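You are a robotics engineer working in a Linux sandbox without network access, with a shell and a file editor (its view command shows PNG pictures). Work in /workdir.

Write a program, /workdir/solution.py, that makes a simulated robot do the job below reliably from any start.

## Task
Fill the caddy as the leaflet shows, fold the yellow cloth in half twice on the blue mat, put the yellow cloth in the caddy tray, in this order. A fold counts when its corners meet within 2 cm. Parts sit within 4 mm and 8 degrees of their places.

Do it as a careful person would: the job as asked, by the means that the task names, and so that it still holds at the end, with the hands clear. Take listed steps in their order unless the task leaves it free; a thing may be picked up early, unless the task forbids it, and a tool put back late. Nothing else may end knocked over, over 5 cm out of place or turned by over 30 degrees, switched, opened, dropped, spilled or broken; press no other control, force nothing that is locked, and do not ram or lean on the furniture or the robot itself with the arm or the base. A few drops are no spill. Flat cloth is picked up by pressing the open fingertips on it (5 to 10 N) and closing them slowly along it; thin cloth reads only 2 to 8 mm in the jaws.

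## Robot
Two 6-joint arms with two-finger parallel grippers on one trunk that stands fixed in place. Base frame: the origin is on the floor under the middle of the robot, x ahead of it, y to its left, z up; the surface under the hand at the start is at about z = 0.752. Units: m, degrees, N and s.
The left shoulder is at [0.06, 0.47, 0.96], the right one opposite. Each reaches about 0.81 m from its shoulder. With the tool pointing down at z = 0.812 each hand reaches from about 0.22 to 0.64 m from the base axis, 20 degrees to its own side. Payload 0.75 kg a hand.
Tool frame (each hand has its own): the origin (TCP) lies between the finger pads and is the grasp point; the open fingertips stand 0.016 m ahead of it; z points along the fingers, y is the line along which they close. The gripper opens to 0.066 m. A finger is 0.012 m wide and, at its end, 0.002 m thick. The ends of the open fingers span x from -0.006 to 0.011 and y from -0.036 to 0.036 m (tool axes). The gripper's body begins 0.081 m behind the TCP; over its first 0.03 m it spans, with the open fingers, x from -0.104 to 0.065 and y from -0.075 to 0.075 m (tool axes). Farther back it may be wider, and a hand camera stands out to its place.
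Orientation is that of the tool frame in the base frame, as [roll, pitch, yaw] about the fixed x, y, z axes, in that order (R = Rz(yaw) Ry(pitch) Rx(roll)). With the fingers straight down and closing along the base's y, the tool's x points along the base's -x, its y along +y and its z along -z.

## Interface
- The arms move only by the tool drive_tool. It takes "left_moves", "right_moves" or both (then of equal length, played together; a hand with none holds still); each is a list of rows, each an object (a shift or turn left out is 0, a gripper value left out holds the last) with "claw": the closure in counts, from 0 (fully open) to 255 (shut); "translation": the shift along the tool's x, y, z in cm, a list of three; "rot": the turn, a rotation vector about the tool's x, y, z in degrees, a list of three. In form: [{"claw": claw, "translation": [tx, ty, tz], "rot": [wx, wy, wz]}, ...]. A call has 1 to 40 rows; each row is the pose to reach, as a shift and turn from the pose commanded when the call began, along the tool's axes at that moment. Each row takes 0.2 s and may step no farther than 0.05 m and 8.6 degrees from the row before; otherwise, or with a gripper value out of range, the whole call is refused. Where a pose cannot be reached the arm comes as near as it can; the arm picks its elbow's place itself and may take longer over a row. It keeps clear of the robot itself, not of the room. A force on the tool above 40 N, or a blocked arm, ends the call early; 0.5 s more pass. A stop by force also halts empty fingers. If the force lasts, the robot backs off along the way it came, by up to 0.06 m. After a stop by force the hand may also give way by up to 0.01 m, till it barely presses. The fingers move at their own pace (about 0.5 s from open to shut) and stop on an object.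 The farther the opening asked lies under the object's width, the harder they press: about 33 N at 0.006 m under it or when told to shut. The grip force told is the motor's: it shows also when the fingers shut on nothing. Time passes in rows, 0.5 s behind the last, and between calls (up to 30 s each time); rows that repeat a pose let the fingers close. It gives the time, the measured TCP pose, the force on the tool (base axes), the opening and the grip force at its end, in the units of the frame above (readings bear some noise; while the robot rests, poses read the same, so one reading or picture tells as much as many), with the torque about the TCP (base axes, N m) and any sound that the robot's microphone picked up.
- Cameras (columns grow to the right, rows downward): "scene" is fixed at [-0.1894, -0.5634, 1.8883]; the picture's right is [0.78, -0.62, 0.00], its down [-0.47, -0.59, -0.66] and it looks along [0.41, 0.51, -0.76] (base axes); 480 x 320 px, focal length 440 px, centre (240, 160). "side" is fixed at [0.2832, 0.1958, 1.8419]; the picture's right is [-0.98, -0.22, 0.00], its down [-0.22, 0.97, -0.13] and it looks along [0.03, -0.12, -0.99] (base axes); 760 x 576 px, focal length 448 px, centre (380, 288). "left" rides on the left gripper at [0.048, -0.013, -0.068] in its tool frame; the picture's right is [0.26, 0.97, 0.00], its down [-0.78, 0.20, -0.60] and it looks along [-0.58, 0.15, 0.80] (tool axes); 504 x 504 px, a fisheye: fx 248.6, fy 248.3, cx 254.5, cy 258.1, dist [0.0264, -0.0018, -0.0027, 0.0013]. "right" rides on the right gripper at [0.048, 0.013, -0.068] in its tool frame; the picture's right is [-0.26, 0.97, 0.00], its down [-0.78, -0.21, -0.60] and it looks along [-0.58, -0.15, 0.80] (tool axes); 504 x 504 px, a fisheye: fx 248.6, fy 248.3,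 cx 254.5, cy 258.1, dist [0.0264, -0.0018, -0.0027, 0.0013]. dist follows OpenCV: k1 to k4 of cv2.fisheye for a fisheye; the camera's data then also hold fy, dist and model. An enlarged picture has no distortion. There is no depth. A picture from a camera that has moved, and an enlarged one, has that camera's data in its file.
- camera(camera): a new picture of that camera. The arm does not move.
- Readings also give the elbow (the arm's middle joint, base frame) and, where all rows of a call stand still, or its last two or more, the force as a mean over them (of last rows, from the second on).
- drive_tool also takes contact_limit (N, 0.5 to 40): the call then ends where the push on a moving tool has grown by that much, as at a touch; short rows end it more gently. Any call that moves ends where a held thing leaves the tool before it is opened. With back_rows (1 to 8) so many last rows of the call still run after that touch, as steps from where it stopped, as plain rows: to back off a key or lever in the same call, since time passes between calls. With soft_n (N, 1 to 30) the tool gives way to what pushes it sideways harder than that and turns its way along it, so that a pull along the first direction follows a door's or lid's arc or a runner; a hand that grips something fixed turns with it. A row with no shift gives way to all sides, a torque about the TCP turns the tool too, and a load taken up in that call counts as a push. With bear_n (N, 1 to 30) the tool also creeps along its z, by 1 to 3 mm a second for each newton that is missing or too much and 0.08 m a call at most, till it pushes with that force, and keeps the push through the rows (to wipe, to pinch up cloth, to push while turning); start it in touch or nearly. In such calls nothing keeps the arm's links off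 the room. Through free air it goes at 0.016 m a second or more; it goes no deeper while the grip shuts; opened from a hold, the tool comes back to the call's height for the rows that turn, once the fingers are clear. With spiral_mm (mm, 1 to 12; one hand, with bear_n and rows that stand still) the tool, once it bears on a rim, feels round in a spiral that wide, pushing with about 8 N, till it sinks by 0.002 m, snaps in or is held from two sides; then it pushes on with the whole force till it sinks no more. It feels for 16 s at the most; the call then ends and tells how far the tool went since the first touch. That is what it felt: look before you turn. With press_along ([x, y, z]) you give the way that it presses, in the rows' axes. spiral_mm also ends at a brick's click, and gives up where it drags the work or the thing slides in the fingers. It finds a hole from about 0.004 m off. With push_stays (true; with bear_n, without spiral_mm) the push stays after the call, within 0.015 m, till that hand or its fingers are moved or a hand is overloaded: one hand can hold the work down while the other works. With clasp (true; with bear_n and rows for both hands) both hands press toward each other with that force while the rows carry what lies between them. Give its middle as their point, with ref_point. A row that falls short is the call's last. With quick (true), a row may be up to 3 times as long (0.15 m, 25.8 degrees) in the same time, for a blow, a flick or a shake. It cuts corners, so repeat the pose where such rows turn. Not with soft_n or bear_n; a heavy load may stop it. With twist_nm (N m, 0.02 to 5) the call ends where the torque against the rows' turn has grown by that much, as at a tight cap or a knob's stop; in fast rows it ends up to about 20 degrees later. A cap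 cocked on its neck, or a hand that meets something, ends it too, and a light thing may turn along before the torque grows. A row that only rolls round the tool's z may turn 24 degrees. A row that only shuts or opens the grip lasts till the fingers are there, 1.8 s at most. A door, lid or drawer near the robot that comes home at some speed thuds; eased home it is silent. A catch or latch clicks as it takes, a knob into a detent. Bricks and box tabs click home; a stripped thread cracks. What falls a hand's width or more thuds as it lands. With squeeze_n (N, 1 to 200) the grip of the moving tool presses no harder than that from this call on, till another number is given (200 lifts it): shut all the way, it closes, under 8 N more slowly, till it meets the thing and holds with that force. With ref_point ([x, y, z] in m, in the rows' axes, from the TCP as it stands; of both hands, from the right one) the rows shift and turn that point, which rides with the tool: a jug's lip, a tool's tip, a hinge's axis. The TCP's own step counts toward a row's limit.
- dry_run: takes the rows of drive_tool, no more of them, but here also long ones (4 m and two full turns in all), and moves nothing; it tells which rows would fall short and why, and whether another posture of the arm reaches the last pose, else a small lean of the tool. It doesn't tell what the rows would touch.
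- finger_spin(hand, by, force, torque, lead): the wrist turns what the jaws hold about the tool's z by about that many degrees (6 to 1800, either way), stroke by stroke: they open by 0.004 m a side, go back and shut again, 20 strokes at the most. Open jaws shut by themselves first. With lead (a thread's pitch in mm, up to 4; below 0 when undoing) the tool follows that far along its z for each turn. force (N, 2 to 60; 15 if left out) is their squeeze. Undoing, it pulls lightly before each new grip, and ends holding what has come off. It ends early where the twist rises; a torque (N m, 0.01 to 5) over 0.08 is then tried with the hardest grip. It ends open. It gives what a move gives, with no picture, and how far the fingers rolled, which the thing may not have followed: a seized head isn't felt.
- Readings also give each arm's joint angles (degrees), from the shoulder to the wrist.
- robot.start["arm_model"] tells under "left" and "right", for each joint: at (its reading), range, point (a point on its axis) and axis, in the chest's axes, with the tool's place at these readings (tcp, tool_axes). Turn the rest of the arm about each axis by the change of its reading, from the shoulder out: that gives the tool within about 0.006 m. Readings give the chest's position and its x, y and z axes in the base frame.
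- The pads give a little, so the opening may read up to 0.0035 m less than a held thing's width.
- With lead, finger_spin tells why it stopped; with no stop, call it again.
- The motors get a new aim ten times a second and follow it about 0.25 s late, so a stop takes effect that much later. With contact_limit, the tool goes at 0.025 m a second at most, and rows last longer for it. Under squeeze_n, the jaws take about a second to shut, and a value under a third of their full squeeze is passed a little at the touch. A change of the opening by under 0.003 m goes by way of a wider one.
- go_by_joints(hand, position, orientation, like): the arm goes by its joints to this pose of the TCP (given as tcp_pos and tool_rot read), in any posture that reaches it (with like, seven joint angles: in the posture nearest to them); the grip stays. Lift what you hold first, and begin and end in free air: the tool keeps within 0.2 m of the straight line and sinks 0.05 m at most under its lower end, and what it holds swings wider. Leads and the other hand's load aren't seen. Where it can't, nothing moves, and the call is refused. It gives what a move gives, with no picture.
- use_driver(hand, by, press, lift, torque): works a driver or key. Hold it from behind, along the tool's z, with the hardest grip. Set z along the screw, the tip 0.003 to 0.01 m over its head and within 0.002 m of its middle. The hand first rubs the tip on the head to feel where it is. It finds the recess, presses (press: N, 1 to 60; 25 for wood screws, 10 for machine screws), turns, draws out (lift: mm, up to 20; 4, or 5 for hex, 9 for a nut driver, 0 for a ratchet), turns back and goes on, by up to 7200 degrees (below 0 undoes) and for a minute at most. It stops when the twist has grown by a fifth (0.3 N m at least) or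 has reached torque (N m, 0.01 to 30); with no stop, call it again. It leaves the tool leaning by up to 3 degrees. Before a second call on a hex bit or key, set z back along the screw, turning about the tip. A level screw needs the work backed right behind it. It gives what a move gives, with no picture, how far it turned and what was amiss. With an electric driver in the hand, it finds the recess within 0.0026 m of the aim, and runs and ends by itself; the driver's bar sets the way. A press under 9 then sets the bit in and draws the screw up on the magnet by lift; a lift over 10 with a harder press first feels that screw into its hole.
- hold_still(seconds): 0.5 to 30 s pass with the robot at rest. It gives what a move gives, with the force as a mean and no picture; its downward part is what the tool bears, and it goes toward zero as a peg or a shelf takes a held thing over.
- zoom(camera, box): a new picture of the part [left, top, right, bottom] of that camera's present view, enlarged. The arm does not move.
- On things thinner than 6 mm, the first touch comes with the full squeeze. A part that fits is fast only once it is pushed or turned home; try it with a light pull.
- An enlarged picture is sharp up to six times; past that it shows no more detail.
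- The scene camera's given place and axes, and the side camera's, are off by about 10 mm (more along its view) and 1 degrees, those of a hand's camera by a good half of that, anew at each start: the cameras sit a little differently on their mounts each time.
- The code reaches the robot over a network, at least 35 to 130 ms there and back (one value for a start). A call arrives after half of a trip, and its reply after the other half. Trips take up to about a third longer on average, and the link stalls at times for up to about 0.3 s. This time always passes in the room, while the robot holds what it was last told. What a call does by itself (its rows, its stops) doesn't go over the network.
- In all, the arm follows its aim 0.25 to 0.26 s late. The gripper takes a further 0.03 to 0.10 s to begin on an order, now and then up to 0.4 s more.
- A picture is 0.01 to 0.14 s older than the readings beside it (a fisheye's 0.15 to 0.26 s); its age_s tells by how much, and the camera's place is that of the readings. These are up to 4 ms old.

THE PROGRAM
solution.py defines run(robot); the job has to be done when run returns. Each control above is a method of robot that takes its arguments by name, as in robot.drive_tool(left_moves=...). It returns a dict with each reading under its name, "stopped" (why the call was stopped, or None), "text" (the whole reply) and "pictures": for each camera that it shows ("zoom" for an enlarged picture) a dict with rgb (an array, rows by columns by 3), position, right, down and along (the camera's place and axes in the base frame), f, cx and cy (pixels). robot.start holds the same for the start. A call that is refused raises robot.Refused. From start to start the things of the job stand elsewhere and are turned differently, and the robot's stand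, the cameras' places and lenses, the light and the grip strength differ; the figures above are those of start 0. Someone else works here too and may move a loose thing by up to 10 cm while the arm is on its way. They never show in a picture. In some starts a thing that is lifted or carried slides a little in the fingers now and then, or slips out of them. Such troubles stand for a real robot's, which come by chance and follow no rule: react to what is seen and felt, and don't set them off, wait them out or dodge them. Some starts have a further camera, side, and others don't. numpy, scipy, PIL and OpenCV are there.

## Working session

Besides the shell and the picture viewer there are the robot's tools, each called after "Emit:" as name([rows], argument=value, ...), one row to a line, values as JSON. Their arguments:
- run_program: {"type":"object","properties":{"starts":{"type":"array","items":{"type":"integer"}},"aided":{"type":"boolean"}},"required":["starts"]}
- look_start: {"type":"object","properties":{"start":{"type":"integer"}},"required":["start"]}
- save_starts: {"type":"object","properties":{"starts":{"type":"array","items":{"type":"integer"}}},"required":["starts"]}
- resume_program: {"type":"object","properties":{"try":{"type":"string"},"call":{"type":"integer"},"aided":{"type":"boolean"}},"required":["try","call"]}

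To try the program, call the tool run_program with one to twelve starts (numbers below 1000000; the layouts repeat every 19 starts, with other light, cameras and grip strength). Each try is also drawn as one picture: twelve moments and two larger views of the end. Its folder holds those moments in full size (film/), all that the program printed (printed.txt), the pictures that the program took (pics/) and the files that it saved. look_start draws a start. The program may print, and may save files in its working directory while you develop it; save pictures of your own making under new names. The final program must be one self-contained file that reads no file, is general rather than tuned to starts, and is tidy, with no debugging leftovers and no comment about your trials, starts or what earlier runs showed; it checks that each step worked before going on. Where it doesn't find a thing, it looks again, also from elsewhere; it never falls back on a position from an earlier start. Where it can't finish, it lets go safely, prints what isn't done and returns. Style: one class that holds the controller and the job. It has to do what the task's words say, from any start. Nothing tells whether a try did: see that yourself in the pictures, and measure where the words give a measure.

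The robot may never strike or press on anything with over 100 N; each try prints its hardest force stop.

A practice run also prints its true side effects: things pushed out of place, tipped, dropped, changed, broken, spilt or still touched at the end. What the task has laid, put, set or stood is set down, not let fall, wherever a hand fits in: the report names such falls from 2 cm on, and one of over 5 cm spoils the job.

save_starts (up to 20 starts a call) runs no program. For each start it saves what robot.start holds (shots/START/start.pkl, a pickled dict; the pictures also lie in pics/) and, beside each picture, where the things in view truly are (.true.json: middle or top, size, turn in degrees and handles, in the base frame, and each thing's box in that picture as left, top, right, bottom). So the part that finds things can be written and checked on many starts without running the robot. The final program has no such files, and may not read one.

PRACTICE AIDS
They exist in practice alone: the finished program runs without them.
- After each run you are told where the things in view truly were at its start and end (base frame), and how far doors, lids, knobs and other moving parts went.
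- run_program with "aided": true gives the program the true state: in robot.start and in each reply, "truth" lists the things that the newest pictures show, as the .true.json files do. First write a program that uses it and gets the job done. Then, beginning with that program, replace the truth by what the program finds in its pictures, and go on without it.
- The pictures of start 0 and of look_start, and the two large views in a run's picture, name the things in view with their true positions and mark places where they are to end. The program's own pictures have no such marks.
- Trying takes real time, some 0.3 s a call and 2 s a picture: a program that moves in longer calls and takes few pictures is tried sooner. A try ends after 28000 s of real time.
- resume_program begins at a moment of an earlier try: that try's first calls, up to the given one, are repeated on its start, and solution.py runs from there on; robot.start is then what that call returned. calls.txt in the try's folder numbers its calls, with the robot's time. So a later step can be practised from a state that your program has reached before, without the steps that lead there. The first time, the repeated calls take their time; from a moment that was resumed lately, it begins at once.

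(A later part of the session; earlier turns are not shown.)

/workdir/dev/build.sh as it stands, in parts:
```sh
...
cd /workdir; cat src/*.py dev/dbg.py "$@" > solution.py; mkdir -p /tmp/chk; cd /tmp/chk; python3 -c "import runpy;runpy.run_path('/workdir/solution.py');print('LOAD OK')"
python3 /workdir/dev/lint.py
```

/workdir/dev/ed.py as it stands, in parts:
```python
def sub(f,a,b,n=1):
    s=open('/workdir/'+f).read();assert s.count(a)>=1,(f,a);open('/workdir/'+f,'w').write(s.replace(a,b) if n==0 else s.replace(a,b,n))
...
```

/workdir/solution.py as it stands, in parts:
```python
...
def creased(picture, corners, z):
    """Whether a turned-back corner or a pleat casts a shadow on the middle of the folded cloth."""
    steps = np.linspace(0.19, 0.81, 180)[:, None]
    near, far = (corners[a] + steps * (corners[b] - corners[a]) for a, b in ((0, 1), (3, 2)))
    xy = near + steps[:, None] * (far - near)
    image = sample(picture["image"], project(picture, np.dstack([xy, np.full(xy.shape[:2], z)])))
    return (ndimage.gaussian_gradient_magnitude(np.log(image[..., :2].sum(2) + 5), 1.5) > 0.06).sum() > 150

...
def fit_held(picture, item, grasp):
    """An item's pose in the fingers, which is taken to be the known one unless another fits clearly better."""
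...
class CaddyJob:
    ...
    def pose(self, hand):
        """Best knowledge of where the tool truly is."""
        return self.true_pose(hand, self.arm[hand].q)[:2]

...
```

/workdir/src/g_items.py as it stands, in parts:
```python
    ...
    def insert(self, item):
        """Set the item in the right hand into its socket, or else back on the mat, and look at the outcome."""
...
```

View /workdir/v/a.png

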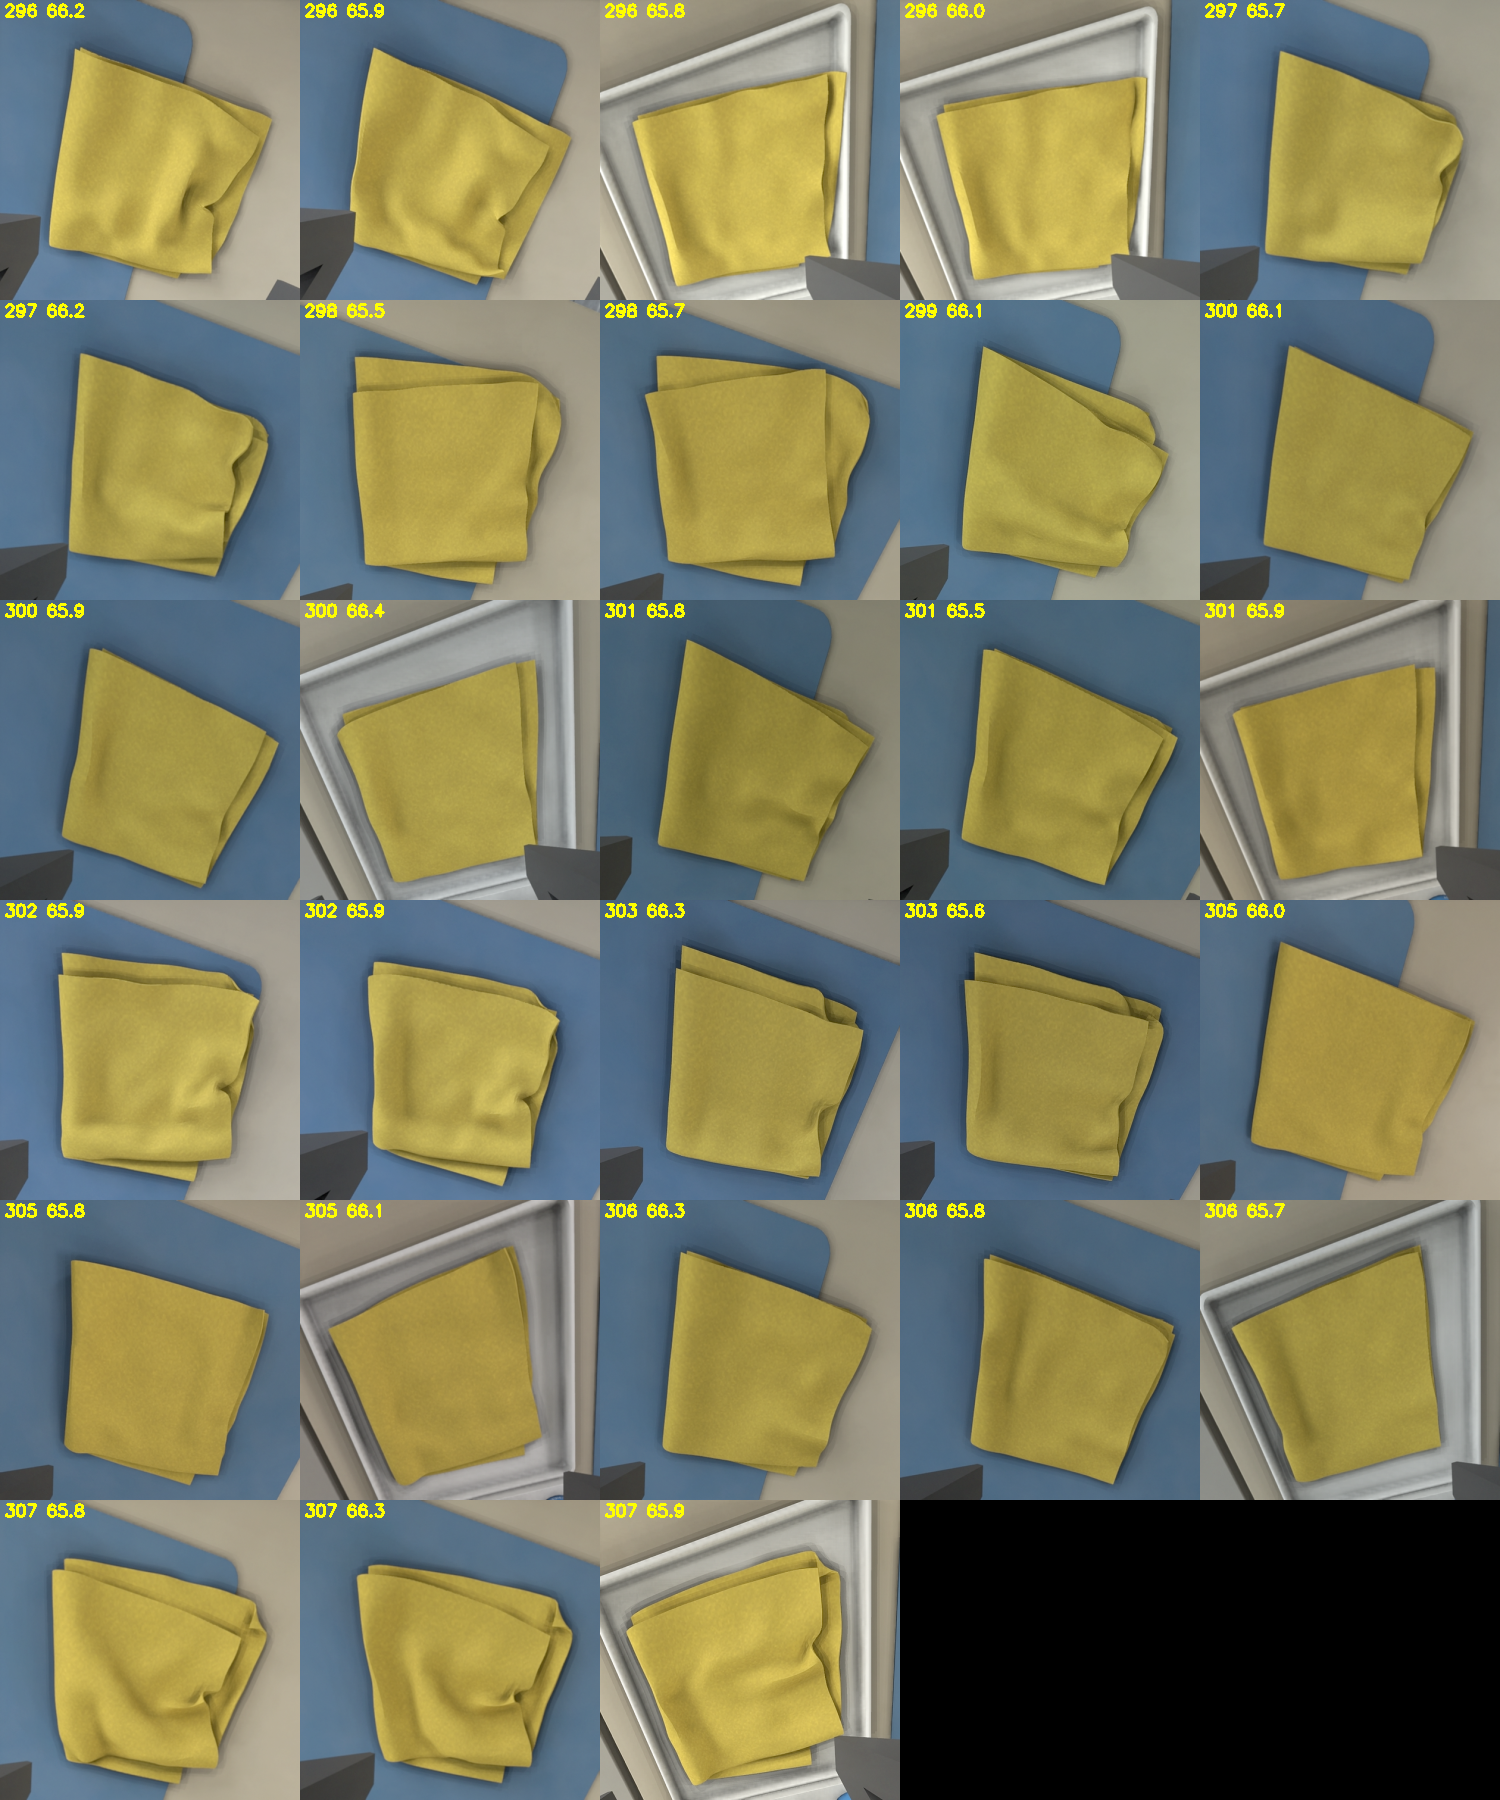

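```bash
cd /workdir; wc -l src/*.py; cat src/z_run.py; cat src/i_fold.py
```

```text
    47 src/a_head.py
   238 src/b_geo.py
   306 src/c_shapes.py
   317 src/d_arm.py
    57 src/e_setup.py
   162 src/f_cloth.py
   376 src/g_items.py
   155 src/h_spread.py
   247 src/i_fold.py
    20 src/z_run.py
  1925 total

    # The whole job

    def work(self):
        """Do the steps in their order, end with the hands clear, and print what is not done."""
        steps = [("getting ready", self.get_ready), ("filling the caddy", self.fill_caddy),
                 ("folding the cloth and putting it in the tray", self.fold_and_stow)]
        while steps:
            try:
                steps[0][1]()
            except (RuntimeError, self.robot.Refused) as trouble:
                print(f"{trouble}; not done: {', '.join(name for name, _ in steps)}")
                break
            del steps[0]
        with suppress(RuntimeError, self.robot.Refused):
            self.put_cloth_down()


def run(robot):
    CaddyJob(robot).work()

    # Folding the cloth

    def near_ends(self, picture, rim, attempt):
        """The places of two tips on the cloth's near side, one for each hand, after bringing them within reach; or None."""
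        ends = [rim[np.argmax(rim @ along(way))] for way in (150, -150)]
        if rim[:, 0].min() < -0.21:
            self.poor_rounds = 2
        if self.poor_rounds < 2 and self.reach("right", ends[1]) > 0.62 and self.reach("left", ends[1]) < 0.6:
            self.draw_out(ends[1], along(-125), self.near_right())
            picture, rim = self.find_cloth()
            ends = [rim[np.argmax(rim @ along(way))] for way in (150, -150)]
        if self.poor_rounds < 2 and ends[0][1] - ends[1][1] > 0.12 and max(map(self.reach, HANDS, ends)) < 0.62:
            return ends
        self.poor_rounds = 0
        return self.spread(picture, rim, attempt)

    def take_ends(self, ends):
        """Take one tip of the cloth into each hand, the left one making room for the right; gives the tips as they lay."""
        left = self.take_tip("left", ends[0], along(140), -135)
        apart = self.tip("left")[:2] - ends[1]
        if left and np.linalg.norm(apart) < 0.235:
            self.carry({"left": [(at(ends[1] + 0.245 * unit(apart), 0.81), -140)]}, pace=0.02, rest=1)
        right = left and self.take_tip("right", ends[1], along(-140), 135)
        if not right:
            raise RuntimeError("a corner of the cloth could not be taken")
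        return left, right

    def fold_once(self, ends):
        """Draw the cloth out flat by two tips and, if all four corners are flat, fold it; tells if it came to that."""
        self.poor_rounds += 1
        held, y = self.take_ends(ends), self.fold_line()
        span = self.stretch(y, CORNER_SPAN)
        self.trail(y, span, 0.28, 0.1)
        self.carry(self.pair(y, span, (0.055, 0.857, 100), (0.01, 0.862, 110)), pace=0.02, rest=2)
        tips = [tip_near(self.look(hand), np.array([-0.14, y + SIDE[hand] * CLOTH_SIDE / 2]), along(135 * SIDE[hand]), 0.2)
                for hand in HANDS]
        self.trailing = held, tips
        astray = max(flaw(tips), *(abs(tip.xy[0] + 0.145) / 0.035 for tip in tips))
        if astray < 1.8:
            self.poor_rounds, self.good_rounds = 0, self.good_rounds + 1
        if max(flaw(held), astray) > min(0.8 + 0.15 * self.good_rounds, 2):
            self.lay_down(y, span)
            return False
        self.lay_on(held, tips)
        return True

    def lay_on(self, held, tips):
        """Lay the two held corners on the two that lie on the mat."""
        turn = heading(tips[0].xy - tips[1].xy) - 90
        inward = {hand: along(turn - 45 * SIDE[hand]) for hand in HANDS}
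        allowance = {hand: (0.004 - 0.002 * SIDE[hand]) * along(turn) + 0.004 * along(turn + 90) for hand in HANDS}
        goals = {hand: (at(tip.xy + allowance[hand] + corner.tab * inward[hand], MAT_TOP + 0.008), turn - 135 * SIDE[hand])
                 for hand, corner, tip in zip(HANDS, held, tips)}
        self.carry({hand: [(goal + at(back * along(turn), height), yaw + SIDE[hand] * short) for back, height, short in (
            (0.07, 0.06, 10), (0.025, 0.022, 0), (0, 0, 0))] for hand, (goal, yaw) in goals.items()}, pace=0.018, rest=1)
        self.settle({hand: self.tip_pose(hand, *goal) for hand, goal in goals.items()}, 0.0015)
        self.release({hand: -0.025 * way for hand, way in inward.items()}, 0.022, -0.002)
        self.lowest, self.ledge = [tip.xy - 0.004 * inward[hand] for hand, tip in zip(HANDS, tips)], np.zeros(2)
        self.cloth_at = (tips[0].xy + tips[1].xy) / 2 + CLOTH_SIDE / 4 * along(turn)

    def look_at_layers(self, hand, corner, outs, layers):
        """Look closely at a corner of the folded cloth, whose sides face two ways; gives what layer_corners does."""
        middle = corner - 0.018 * outs.sum(0)
        self.look_at(hand, middle, 0.18, 0)
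        picture = self.close_up(hand, at(middle, MAT_TOP), 0.07)
        corner = tip_near(picture, corner, outs.sum(0), 0.05).xy
        return layer_corners(picture, corner, outs, ground(corner, self.caddy) + 0.002 * layers)

    def even_corner(self, hand, corner, outs, layers, lowest, short, within):
        """Slide the top layer until it ends a little short of the lowest one at a corner; gives how far apart the layers end."""
        self.make_room(hand)
        square = layers == 4
        for strokes in range(5):
            outer, top, askew = self.look_at_layers(hand, corner, outs, layers)
            if lowest is None:
                lowest = outer - self.ledge @ outs
            elif np.linalg.norm(outer - lowest) > 0.035:
                return np.inf
            elif strokes == 0:
                # The lowest layer's corner, seen before the fold, may now be hidden under the others.
                beyond = np.maximum(outs @ (outer - lowest), 0)
                lowest = outer - beyond * ((outs @ (outer - top) < 0.002) | (beyond > 0.012) | square) @ outs
            if not square and strokes:
                lowest = lowest + outs @ (outer - lowest) * (np.abs(outs @ (outer - top) - 0.014) < 0.009) @ outs
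            if not square:
                top = top + outs @ (outer - top) * (outs @ (outer - lowest) > 0.012) @ outs
            shift = lowest - np.asarray(short) @ outs - top
            if np.linalg.norm(shift) > 0.055:
                return np.inf
            if strokes == 4 or np.linalg.norm(shift) < within + 0.001 * strokes and (strokes or not square):
                break
            self.stroke(hand, top, -unit(outs.sum(0)), shift, layers)
        self.ledge = np.maximum(outs @ (outer - lowest), 0) * square
        return max(np.linalg.norm(top - lowest) + 0.003, np.linalg.norm(outer - top), np.linalg.norm(outer - lowest),
                   0.7 * askew * square)

    def even_strip(self, corners):
        """Even the layers at both ends of the cloth that is folded once; gives its corners if they then meet, else None."""
        left, right = facing(corners)[:2]
        neat = (self.even_corner("left", corners[0], left, 2, self.lowest[0], (0, -0.003), 0.008) < 0.017
                and self.even_corner("right", corners[1], right, 2, self.lowest[1], (0, 0.006), 0.006) < 0.018)
        self.lowest = [None, None]
        return corners if neat else None

    def even_square(self, corners):
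        """Even the layers of the cloth that is folded twice; gives its corners if they then meet and it lies flat, else None."""
        hand, (near, _, _, far) = HANDS[int(corners[0, 1] < -0.1)], facing(corners)
        # Drawing the cloth into the tray will pull the top layer back, so on the mat it is left a little ahead.
        short, within = ((0.001, -0.002), 0.004) if self.in_tray(corners) else ((0.001, -0.008), 0.005)
        for _ in range(2):
            if self.even_corner(hand, corners[0], near, 4, self.lowest, short, within) > 0.02:
                break
            picture, rim = self.find_cloth(0.3)
            corners, z = four_corners(rim), ground(rim.mean(0), self.caddy) + 0.005
            picture = self.close_up(picture["camera"], at(rim.mean(0), MAT_TOP), 0.11)
            outer, top, _ = layer_corners(picture, corners[3], far, z)
            self.measured = creased(picture, corners, z), outer - top
            if np.linalg.norm(outer - top) < 0.02:
                return None if creased(picture, corners, z) else corners
            self.stroke(hand, top - 0.02 * far[0], -far[1], (far[1] @ (outer - top) - 0.004) * far[1], 4)
        return None

    def find_side(self, hand, ends, side):
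        """A close picture of the folded cloth's left or right side, with the near and the far end of that side."""
        self.make_room(hand)
        yaw, picture = heading(ends[1] - ends[0]), self.look_at(hand, ends.mean(0), 0.2, 0)
        return picture, *(tip_near(picture, xy, along(yaw + SIDE[side] * turn), 0.06).xy for xy, turn in zip(ends, (135, 45)))

    def take_side(self, hand, ends, way, bite, stack):
        """Scoop up the right side of the folded cloth some way from its near end; gives that end and the side's heading."""
        picture, near, far = self.find_side(hand, ends, "right")
        yaw = heading(far - near)
        spot, out = near + way * along(yaw), along(yaw - 90)
        rim = (cloth_outline(picture) - spot) @ np.array([along(yaw), out]).T
        spot = spot + out * rim[(np.abs(rim) < [0.008, 0.03]).all(1), 1].max(initial=-0.01)
        if not self.scoop(hand, spot, -out, yaw, bite, stack):
            raise RuntimeError("the side of the folded cloth could not be taken")
        return near, yaw

    def turning_path(self, end, last):
        """The left hand's poses that turn the strip's end over to a place and heading, the wrist leading."""
        start, first, path = self.tip("left")[:2], self.yaw("left"), []
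        tilt = np.degrees(np.arcsin(self.pose("left")[1][:2, 2] @ along(first)))
        for share, height, lean, most in TURN_OVER:
            yaw = first + share * (last - first)
            path.append(self.leaned("left", at(start + share * (end - start), MAT_TOP + height),
                                    rot(np.radians(-lean) * at(along(yaw), 0)) @ frame(yaw, min(tilt, most))))
        return path

    def fold_again(self, corners):
        """Lay the strip's right end on its left one, unless a layer stays behind; tells if it did."""
        way, bite, stack = STRIP_GRIPS[self.regrips % len(STRIP_GRIPS)]
        self.regrips += 1
        _, near, far = self.find_side("left", corners[[0, 3]], "left")
        corner, first = self.take_side("left", corners[1:3], way, bite, stack)
        last, back, both = heading(far - near), [raised(self.pose("left"), -0.01)], 0.0018 < self.gap("left") < 0.0065
        onward = along(last + 90)
        path = self.turning_path(near + (way - 0.004) * along(last) - (bite - 0.019) * onward, last)
        if both:
            self.carry_poses({"left": path[:2]}, pace=0.02)
            bared = corner + 0.02 * along(first) + 0.017 * along(first + 90) + disc(0.018, 0.004)
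            both, back = on_cloth(self.look_from_right(), bared).mean() < 0.15, path[:1] + back
        if not both:
            self.follow({"left": back}, pace=0.015)
            self.release({"left": -0.03 * onward}, 0.024, 0)
            return False
        self.carry_poses({"left": path[2:-1]}, pace=0.02, rest=2)
        self.look("left")
        self.carry_poses({"left": path[-1:]}, pace=0.01, rest=1)
        self.settle({"left": path[-1]}, 0.002, 2)
        self.release({"left": bite * onward}, 0.014, 0.001)
        self.cloth_at, self.lowest = (near + far) / 2 - CLOTH_SIDE / 4 * onward, near + 0.002 * along(last + 135)
        return True

    def draw_folded(self, hand, corners, middle, last, stations=()):
        """Draw the folded cloth by its closed side to a place and heading, by way of stations: how far beyond it and how high."""
        bite, onward, self.lowest, self.ledge = 0.028, along(last - 90), None, self.ledge * (1, 0.4)
        first = self.take_side(hand, corners[1:3], CLOTH_SIDE / 4, bite, 0.006)[1]
        start, axes, tab = self.tip(hand), self.pose(hand)[1], bite - 0.008 - self.slip
        way = [(start + at(0.005 * along(first - 90), 0.008), axes)]
        way += [(at(middle + ahead * onward, z), rot(UP * np.radians(last - first)) @ axes)
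                for ahead, z in (*stations, (0.07 - tab, 0.778), (0.08 - tab, 0.767))
                if ahead > min((start[:2] - middle) @ onward + 0.01, 0.01)]
        self.carry_poses({hand: [self.leaned(hand, *step) for step in way]}, pace=0.015, rest=1)
        self.release({hand: (tab + 0.008) * onward}, 0.024, 0.007)
        self.cloth_at = middle

    def draw_in(self, corners):
        """Draw the folded cloth to the middle of the mat, where the right hand reaches it."""
        if self.lowest is not None:
            outs = facing(corners)[0]
            self.ledge = np.maximum(outs @ (self.look_at_layers("left", corners[0], outs, 4)[0] - self.lowest), 0)
        pull = 1.2 * (self.reach("right", corners[1:3].mean(0)) - 0.572) * along(-90)
        self.draw_folded("left", corners, corners.mean(0) + pull, heading(corners[2] - corners[1]))

    def tray(self):
        """The middle of the tray's floor and the caddy's heading."""
        origin, axes = self.caddy
        return origin[:2] + axes[:2, :2] @ TRAY_MIDDLE, heading(axes[:, 0])

    def in_tray(self, corners):
        middle, yaw = self.tray()
        return np.abs((corners - middle) @ along([yaw, yaw + 90])).max() < 0.1

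    def stow(self, corners):
        """Draw the folded cloth over the tray's rim onto its floor."""
        self.locate_caddy()
        self.draw_folded("right", corners, *self.tray(), ((-0.165, 0.777), (-0.125, 0.805), (-0.06, 0.805), (0, 0.795)))

    def next_cloth_step(self, attempt):
        """Look at the cloth and do what it needs next; tells if it lies folded twice in the tray."""
        picture, rim = self.find_cloth(0.3 if self.folds else 0.38)
        if not self.folds:
            ends = self.near_ends(picture, rim, attempt)
            self.folds, self.regrips = int(bool(ends) and self.fold_once(ends)), 0
            return False
        corners = folded_corners(rim, self.folds) if self.regrips < 7 else None
        if corners is not None and self.folds == 2 and self.reach("right", corners[1:3].mean(0)) > 0.6:
            self.draw_in(corners)
            return False
        if corners is not None:
            corners = self.even_strip(corners) if self.folds == 1 else self.even_square(corners)
        if corners is None:
            self.folds = 0
            self.fetch(picture, rim, attempt)
        elif self.folds == 1:
            self.folds += self.fold_again(corners)
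        elif self.in_tray(corners):
            return True
        else:
            self.stow(corners)
        return False

    def fold_and_stow(self):
        """Work on the cloth step by step until it lies folded twice in the tray; a spoilt fold is opened and made anew."""
        end, attempt = self.now["time_s"] + CLOTH_SECONDS, 0
        while self.now["time_s"] < end + 400 * bool(self.folds):
            try:
                if self.next_cloth_step(attempt):
                    return
            except (RuntimeError, self.robot.Refused) as trouble:
                print(trouble)
                self.poor_rounds += 1
                self.put_cloth_down()
            attempt += 1
        raise RuntimeError("the cloth does not lie folded twice in the tray")
```

```bash
cd /workdir; grep -n "last_fit\|caddy_score\|seat_miss\|self.trailing\|self.measured\|self.slips" src/*.py; cat dev/ed.py; cat dev/lint.py; grep -n "CLOTH_SECONDS" src/*.py
```

```text
src/f_cloth.py:102:        self.slips = []
src/f_cloth.py:108:            self.slips.append(self.slip)
src/g_items.py:204:            self.last_fit = picture, fit_held(picture, item, self.grasp)
src/g_items.py:205:            self.grasp = self.last_fit[1][1]
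src/g_items.py:276:                self.caddy_score = score
src/g_items.py:294:                self.seat_miss = self.pose(hand)[0] - hold[0]
src/i_fold.py:38:        self.trailing = held, tips
src/i_fold.py:118:            self.measured = creased(picture, corners, z), outer - top
def sub(f,a,b,n=1):
    s=open('/workdir/'+f).read();assert s.count(a)>=1,(f,a);open('/workdir/'+f,'w').write(s.replace(a,b) if n==0 else s.replace(a,b,n))
def between(f,a,b,new):
    s=open('/workdir/'+f).read();i=s.index(a);k=s.index(b,i) if b else len(s);open('/workdir/'+f,'w').write(s[:i]+new+s[k:])
import ast,builtins,sys,runpy
src=open('/workdir/solution.py').read();g=runpy.run_path('/workdir/solution.py');T=ast.parse(src)
stored={n.attr for n in ast.walk(T) if isinstance(n,ast.Attribute) and isinstance(n.ctx,ast.Store)}
C=g.get('Dbg',g['CaddyJob'])
for n in ast.walk(T):
    if isinstance(n,ast.Attribute) and isinstance(n.value,ast.Name) and n.value.id in('self','j') and not hasattr(C,n.attr) and n.attr not in stored: print('attr?',n.attr,n.lineno)
for f in ast.walk(T):
    if isinstance(f,ast.FunctionDef):
        loc={n.id for n in ast.walk(f) if isinstance(n,ast.Name) and isinstance(n.ctx,ast.Store)}|{n.arg for n in ast.walk(f) if isinstance(n,ast.arg)}|{n.name for n in ast.walk(f) if isinstance(n,(ast.FunctionDef,ast.ExceptHandler))}
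        f.loc=loc
        for c in ast.walk(f):
            if c is not f and isinstance(c,ast.FunctionDef): c.outer=getattr(c,'outer',set())|loc
        for n in ast.walk(f):
            if isinstance(n,ast.Name) and n.id not in loc|getattr(f,'outer',set()) and n.id not in g and not hasattr(builtins,n.id): print('name?',n.id,n.lineno)
src/a_head.py:23:CLOTH_SECONDS = 900
src/i_fold.py:237:        end, attempt = self.now["time_s"] + CLOTH_SECONDS, 0
```

```bash
cd /workdir; mkdir -p old/v13; cp src/*.py old/v13/; sed -n 88,125p src/f_cloth.py; sed -n 195,212p src/g_items.py; sed -n 262,305p src/g_items.py; cat src/a_head.py; cat dev/mock2.py | head -50
```

```text
            way = along(heading(inward) + slant)
            pin = at(rim + (inward + way) / 2 * inside, ground(rim, self.caddy))
            poses = self.scoop_poses(hand, pin, way, yaw, gaps, rolls)
            if poses:
                break
        else:
            return False
        above = raised(poses[0], 0.025)
        self.travel(hand, above, gap=gaps[0], rest=1)
        self.settle({hand: above}, 0.002)
        # On several layers the hand leads inward, so that the soft arm does not let the pin drag the top one.
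        force, lead, stages = (6, 1.1 * stack, 6) if stack else (7, 0, 1)
        self.drive({hand: self.joint_path(hand, [raised(poses[0], lift) for lift in (0.018, 0.011, 0.007, 0.004, 0.001, 0.001)])},
                   pushes=[0, 0, 0, 0, force / 2, force])
        self.slips = []
        for rows in np.array_split(np.arange(len(gaps)), stages):
            self.drive({hand: self.joint_path(hand, [(poses[k][0] + at(lead * way, 0.001), poses[k][1]) for k in rows])},
                       gaps[rows], force + 0.3 * (rows % 2))
            self.slip = (pin - self.fingertips(hand, way)[1])[:2] @ way
            lead = np.clip(lead + 0.6 * self.slip + 0.002, 0, 0.02)
            self.slips.append(self.slip)
        self.follow({hand: [raised(self.pose(hand), 0.015)]}, pace=0.008, gap=GRIP_GAP, rest=1)
        return self.holds(hand)

    def carry(self, ways, **options):
        """Take the fingertips that hold the cloth through way points, each a position and a yaw."""
        self.carry_poses({hand: [self.tip_pose(hand, np.asarray(point, float), yaw) for point, yaw in way]
                          for hand, way in ways.items()}, **options)

    def carry_poses(self, paths, **options):
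        if not self.follow_apart(paths, **options) or not all(self.holds(hand) for hand in paths):
            raise RuntimeError("the cloth slipped or caught")

    def release(self, sweeps, gap=0.028, rise=0.002):
        """Open some hands, sweep each level by some way, which wipes the cloth's tab flat, and lift them."""
        self.jaws(sweeps, gap, 2)
        self.follow({hand: [self.leaned(hand, self.tip(hand) + at(share * sweep * np.ones(2), height), self.pose(hand)[1])
                            for share, height in ((0.3, rise), (1, rise), (1, 0.06))] for hand, sweep in sweeps.items()}, pace=0.015)
        self.follow({hand: [(position + height * 0.7 * UP, axes), end]}, pace=0.015, rest=1)

    def check_grasp(self, hand, item):
        """Measure how an item sits in the fingers; gives the picture, or None if the item is gone."""
        if self.gap(hand) < 0.005:
            return None
        foot, axes = compose(self.pose(hand), self.grasp)
        picture = self.close_up(hand, foot + 0.5 * item.grip * axes[:, 2], 0.06)
        if self.grasp[1][0, 2] < 0.6:
            self.last_fit = picture, fit_held(picture, item, self.grasp)
            self.grasp = self.last_fit[1][1]
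        picture["known"] = [(item, compose(picture["tool"], self.grasp))] + [(other, self.socket(other)) for other in self.placed]
        return picture

    def carried_room(self, item, pose, points):
        """The room round the hand and the item in it, which may slide some way down."""
        foot, axes = compose(pose, self.grasp)
        spine = foot + np.linspace(0, item.height, 5)[:, None] * axes[:, 2]

    def enter_socket(self, item):
        """Carry the item in the right hand over the tray to its socket and lower it in; tells if it went to the bottom."""
        hand, depth = "right", BAR_TOP - SOCKET_FLOOR
        hold = self.best_hold(hand, item, self.socket(item), self.grasp, item.width + 0.008)[0]
        if hold is None:
            return False
        self.bring(hand, item, (hold[0] + (depth + 0.011) * UP - 0.07 * self.caddy[1][:, 0], hold[1]))
        for nudge in [None, 0, 0] + [0.0018 * along(yaw) for yaw in (0, 120, 240, 60, 180, 300)]:
            if np.ndim(nudge) == 0:
                picture = self.check_grasp(hand, item)
                if picture is None or caddy_moved(picture, self.caddy):
                    return False
                score, pose = fit_caddy(picture, [self.caddy], 0.006, 0.08)
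                self.caddy_score = score
                if score > 0.3:
                    self.caddy = pose
                elif score < 0.2 and contour(picture, CADDY, pose)[3].sum() > 0.1:
                    return False
            hold = self.hold_for(hand, item, self.socket(item))
            if not self.reaches(hand, raised(hold, depth + 0.008), 0.598) or hand_distance(self.obstacles(item), hold, item.width) < 0:
                return False
            if nudge is None:
                self.follow({hand: [(at(self.pose(hand)[0], hold[0][2] + depth + 0.009), hold[1]), raised(hold, depth + 0.008)]}, pace=0.02, rest=2)
                continue
            aim = hold[0] + at(nudge * np.ones(2), 0), hold[1]
            self.follow({hand: [raised(aim, depth + 0.004)]}, pace=0.008, rest=1)
            self.settle({hand: raised(aim, depth + 0.003)}, 0.0008)
            self.follow({hand: [raised(aim, depth - 0.01)]}, pace=0.003, rest=2)
            if self.pose(hand)[0][2] - hold[0][2] < depth - 0.006:
                self.follow({hand: [hold]}, pace=0.006, rest=1)
                self.drive({hand: self.joint_path(hand, [hold] * 3)}, pushes=[1, 2, 2])
                self.seat_miss = self.pose(hand)[0] - hold[0]
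                if np.linalg.norm(self.pose(hand)[0] - hold[0]) < 0.008:
                    return True
                self.follow({hand: [raised(self.pose(hand), depth + 0.012)]}, pace=0.008, rest=1)
                return False
            self.follow({hand: [raised(aim, depth + 0.004)]}, pace=0.008, rest=2)
        return False

    def insert(self, item):
        """Set the item in the right hand into its socket, or else back on the mat, and look at the outcome."""
        hand = "right"
        if self.enter_socket(item):
"""Fill the cleaning caddy, fold the yellow cloth twice on the mat and put it in the tray.

All positions are in the mat's frame: the origin lies under the middle of the mat, x points away
from the robot, y to its left and z is the height above the floor. The hand cameras see the mat's
edges, and from them each arm learns how its true pose differs from its readings.
"""
from contextlib import suppress
from types import SimpleNamespace

import cv2
import numpy as np
from scipy import ndimage
from scipy.optimize import least_squares
from scipy.spatial.transform import Rotation

HANDS = ("left", "right")
SIDE = {"left": 1, "right": -1}
JOINTS = [0, 1, 3, 4, 5, 6]
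UP = np.array([0.0, 0.0, 1.0])

TABLE_TOP, MAT_TOP, MAT_HALF, MAT_ROUND = 0.750, 0.752, 0.184, 0.0155
CLOTH_SIDE, SEEN_SIDE, CORNER_SPAN, LEAST_SPAN = 0.29, 0.284, 0.272, 0.227
CLOTH_SECONDS = 900
LAYER, GRIP_GAP = 0.002, 0.0005
FULL_GAP, TIP_AHEAD, TIP_CORNER = 0.066, 0.016, 0.0058
WRIST_BEHIND, WRIST_REACH, ARM_LENGTH, ELBOW_OFFSET, TRUNK_ROOM = 0.2, 0.575, 0.606, 0.197, 0.235

# The second fold: share of the way, height, lean of the hand and its greatest forward tilt, with which
# the wrist does not yet come into line with the forearm.
TURN_OVER = ((0.1, 0.04, 30, 5), (0.3, 0.075, 55, 5), (0.5, 0.095, 65, 12), (0.75, 0.066, 58, 17),
             (0.92, 0.046, 52, 17), (0.985, 0.028, 46, 17), (1, 0.016, 42, 17))

# Ways to take the end of the cloth that is folded once: how far along it, how far inside and how thick it lies.
STRIP_GRIPS = ((0.066, 0.027, 0.0036), (0.07, 0.03, 0.0042), (0.062, 0.03, 0.0036))

# The middle of a hand camera's free view, in the tool's axes.
SIGHT = np.array([-0.2, 0.0, 1.0])

# Stiffness of each joint in N m per radian, and half the band in which it sticks.
STIFFNESS = np.array([43, 265, 227, 10.4, 37, 10.4])
FRICTION = np.radians([0.22, 0.62, 0.38, 0.10, 0.08, 0.22])

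# Prior of an arm's pose error: joint zeros, base shift and tilt, tool shift and tilt, outward shift.
ERROR_MEAN = np.r_[np.zeros(8), -0.002, np.zeros(4), -0.002, 0, 0, -0.0023]
ERROR_SPREAD = np.r_[np.radians([3, 0.3, 0.7, 2.2, 1.3, 2.2]), 0.025, 0.025, 0.003, np.radians([0.3, 0.3]),
                     0.002, 0.002, 0.0012, np.radians([0.4, 0.4]), 0.0008]

from mock import *
for k,v in dict(balked=[],ledge=np.zeros(2),grips=[(0.066,0.027,0.0034)],bias=0.001,stow_bite=0.024,folds=0,poor_rounds=0,good_rounds=0,regrips=0,slip=0,lowest=None).items():
    if not hasattr(CaddyJob,k): setattr(CaddyJob,k,v)
class M2(Mock):
    robot=SimpleNamespace(Refused=KeyError);off=0
    def drive(s,paths,*a,**k):
        r=super().drive(paths,*a,**k);s.now['time_s']=s.t;s.low('apart',hands_apart(s.pose('left'),s.pose('right')))
        for h,P in paths.items():
            for q in P:
                s.low('limit',np.degrees(np.min([q-s.arm[h].limits[:,0],s.arm[h].limits[:,1]-q]))/1000);p,A,_=s.true_pose(h,q)
                s.low('body',min((p+A@[x,y,-0.081])[2] for x,y in((-0.104,0.035),(0.065,0.035),(0.025,0.075),(-0.025,0.075)) for y in(y,-y))-MAT_TOP-0.012)
        return r
    def draw_out(s,xy,away,goal):
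        super().draw_out(xy,away,goal);w=55 if goal[1]<0.05 else -30;B=goal-0.016*along(w);s.poly=B+np.array([[0,0],0.29*along(w-22),0.36*along(w),0.16*along(w+45)]) if xy[1]>0.2 or w>0 else np.array([B,B+0.29*along(-56),[0.1,0.0],[0.04,0.2]])
    def low(s,k,v):
        if v<s.worst.get(k,(9e9,))[0]: s.worst[k]=(round(float(v),3),'.'.join(dict.fromkeys(f.name for f in traceback.extract_stack()[2:-1] if f.name not in('drive','play','follow','follow_apart','carry_poses','<genexpr>'))))
    def fold_once(s,e):
        r=super().fold_once(e);y=s.fold_line()+s.off;s.poly=rect(-0.142,0.003 if r else 0.085,y-0.145,y+0.145,s.skew);return r
    def fold_again(s,c):
        r=super().fold_again(c)
        if r: s.poly=np.array([c[0],(c[0]+c[1])/2,(c[2]+c[3])/2,c[3]])
        return r
    def take_side(s,h,e,l,*a):
        r=super().take_side(h,e,l,*a);l=4 if l==CLOTH_SIDE/4 else 2;s.calls=getattr(s,'calls',0)+1
        if s.__class__.__name__=='M2': print('   take',h,l,round(r[1]),'tilt',int(np.degrees(np.arccos(-s.pose(h)[1][2,2]))),'yaw',round(s.yaw(h)),end=';')
        if l==2: s.now[h+'_finger_gap']=0.0017 if s.calls==1 else 0.003
        return r
    def look_at_layers(s,*a):
        o,t,k=super().look_at_layers(*a);s.looks=getattr(s,'looks',0)+1;return o,t+(s.looks%2)*np.array([0.006,-0.01]),k
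    def look_from_right(s):
        P=s.poly
        if s.calls>2: s.poly=np.array([P[0],P[0]+0.8*(P[1]-P[0]),P[3]+0.8*(P[2]-P[3]),P[3]])
        r=super().look_from_right();s.poly=P;return r
    def locate_caddy(s):
        s.make_room('right');return s.look_at('right',np.array([-0.03,-0.27]),0.38,40)
    def draw_folded(s,h,c,m,*a):
        super().draw_folded(h,c,m,*a);s.poly=rect(m[0]-0.0725,m[0]+0.0725,m[1]-0.0725,m[1]+0.0725);print('drawn',h,m.round(3),round(s.t),end=';')
    def hanging_length(s):
        s.move("right",np.array([-0.17,-0.36,0.92]),frame(70,20),rest=2,gap=FULL_GAP);T=s.shoulder('right')[:2]+[0.31,0.44];s.poly=T+np.array([[0,0],0.07*along(30),0.3*along(65),0.3*along(80),0.07*along(115)]);return s.drop
    def trail(s,y,span,drop,end):
        CaddyJob.trail(s,y,span,drop,end);s.poly=np.array([[-0.08,y],[0.05,y-0.17],[0.05,y+0.17]]) if drop<0.25 else rect(end-0.242,end+0.05,y+s.off-0.145,y+s.off+0.145,s.skew)
    def put_cloth_down(s):
        print("  in",[f.name for f in traceback.extract_tb(sys.exc_info()[2])][:5]);super().put_cloth_down()
if __name__=='__main__':
  for shift,drop,skew,off in(((0,0),0.36,-4,-0.025),((0,0),0.36,4,0.025),((0,0.05),0.4,-4,0),((-0.05,-0.05),0.3,5,-0.015),((-0.05,0.05),0.39,0,0.015)):
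    for what in 'fs'[:int(os.environ.get('W',2))]:
      j=M2(np.array(shift));j.robot=M2.robot;j.now['time_s']=0;j.drop=drop;j.skew=skew;j.off=off;j.cloth_at=np.array([0.05,0.3])
      try:
        j.poly=np.array([[0,0.376],[0.008,0.272],[0.193,0.209],[0.197,0.414]])
        if what=='f': j.fold_and_stow()
```

```bash
cd /workdir; cat > /tmp/e1.py <<'EOF'
import sys; sys.path.insert(0,'/workdir/dev')
from ed import *
sub('src/f_cloth.py',"        self.slips = []\n","")
sub('src/f_cloth.py',"            self.slips.append(self.slip)\n","")
sub('src/g_items.py',"""            self.last_fit = picture, fit_held(picture, item, self.grasp)
            self.grasp = self.last_fit[1][1]
""","""            self.grasp = fit_held(picture, item, self.grasp)[1]
""")
sub('src/g_items.py',"                self.caddy_score = score\n","")
sub('src/g_items.py',"                self.seat_miss = self.pose(hand)[0] - hold[0]\n","")
sub('src/i_fold.py',"        self.trailing = held, tips\n","")
sub('src/i_fold.py',"            self.measured = creased(picture, corners, z), outer - top\n","")
sub('src/i_fold.py',"(bite - 0.019) * onward","(bite - 0.012) * onward")
sub('src/i_fold.py',"min(0.8 + 0.15 * self.good_rounds, 2)","min(0.7 + 0.08 * self.good_rounds, 2)")
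sub('src/i_fold.py',"((0.001, -0.008), 0.005)","((0.001, -0.006), 0.005)")
sub('src/i_fold.py',"self.ledge * (1, 0.4)","self.ledge * (1, 0.5)")
sub('src/i_fold.py','"""Slide the top layer until it ends a little short of the lowest one at a corner; gives how far apart the layers end."""','"""Slide the top layer at a corner until it ends a given way short of the lowest; gives how far apart the layers end."""')
EOF
python3 /tmp/e1.py; cat src/*.py > solution.py; python3 dev/lint.py; (time W=1 timeout 200 python3 dev/mock2.py) 2>&1 | tail -20
```

```text
   take left 2 -4 tilt 19 yaw -19;   take left 2 -4 tilt 21 yaw -19;   take left 2 -4 tilt 25 yaw -4;   take left 4 -3 tilt 12 yaw -3;drawn left [-0.07  0.02] 387;   take right 4 0 tilt 12 yaw 0;drawn right [-0.07 -0.31] 451;ok f 467 0.058
(0, 0) {'limit': (0.004, 'next_cloth_step.fold_again.take_side.scoop')}
   take left 2 4 tilt 15 yaw 4;   take left 2 4 tilt 17 yaw 4;   take left 2 4 tilt 13 yaw 4;   take left 4 5 tilt 12 yaw 5;drawn left [-0.08  0.02] 358;   take right 4 0 tilt 12 yaw 0;drawn right [-0.07 -0.31] 422;ok f 438 0.058
(0, 0) {'limit': (0.006, 'next_cloth_step.fold_again.take_side.scoop')}
   take left 2 -4 tilt 15 yaw -4;   take left 2 -4 tilt 16 yaw -4;   take left 2 -4 tilt 13 yaw -4;   take left 4 -4 tilt 12 yaw -4;drawn left [-0.07 -0.03] 392;   take right 4 0 tilt 12 yaw 0;drawn right [-0.07 -0.31] 455;ok f 471 0.015
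(0, 0.05) {'room': (0.002, 'next_cloth_step.fold_once.lay_down.carry'), 'limit': (0.006, 'next_cloth_step.fold_again.take_side.scoop')}
   take left 2 5 tilt 21 yaw -25;   take left 2 5 tilt 22 yaw -25;   take left 2 5 tilt 20 yaw -25;   take right 4 5 tilt 12 yaw 5;drawn right [-0.07 -0.31] 433;ok f 449 0.07
(-0.05, -0.05) {'apart': (0.011, 'next_cloth_step.fold_once.stretch.carry'), 'limit': (0.004, 'next_cloth_step.fold_again.take_side.scoop')}
   take left 2 0 tilt 7 yaw 0;   take left 2 0 tilt 9 yaw 0;   take left 2 0 tilt 7 yaw 0;   take left 4 1 tilt 12 yaw 1;drawn left [-0.07  0.  ] 355;   take right 4 0 tilt 12 yaw 0;drawn right [-0.07 -0.31] 419;ok f 435 0.015
(-0.05, 0.05) {'limit': (0.009, 'next_cloth_step.fold_again.take_side.scoop')}

real	0m38.102s
user	0m37.757s
sys	0m1.322s
```

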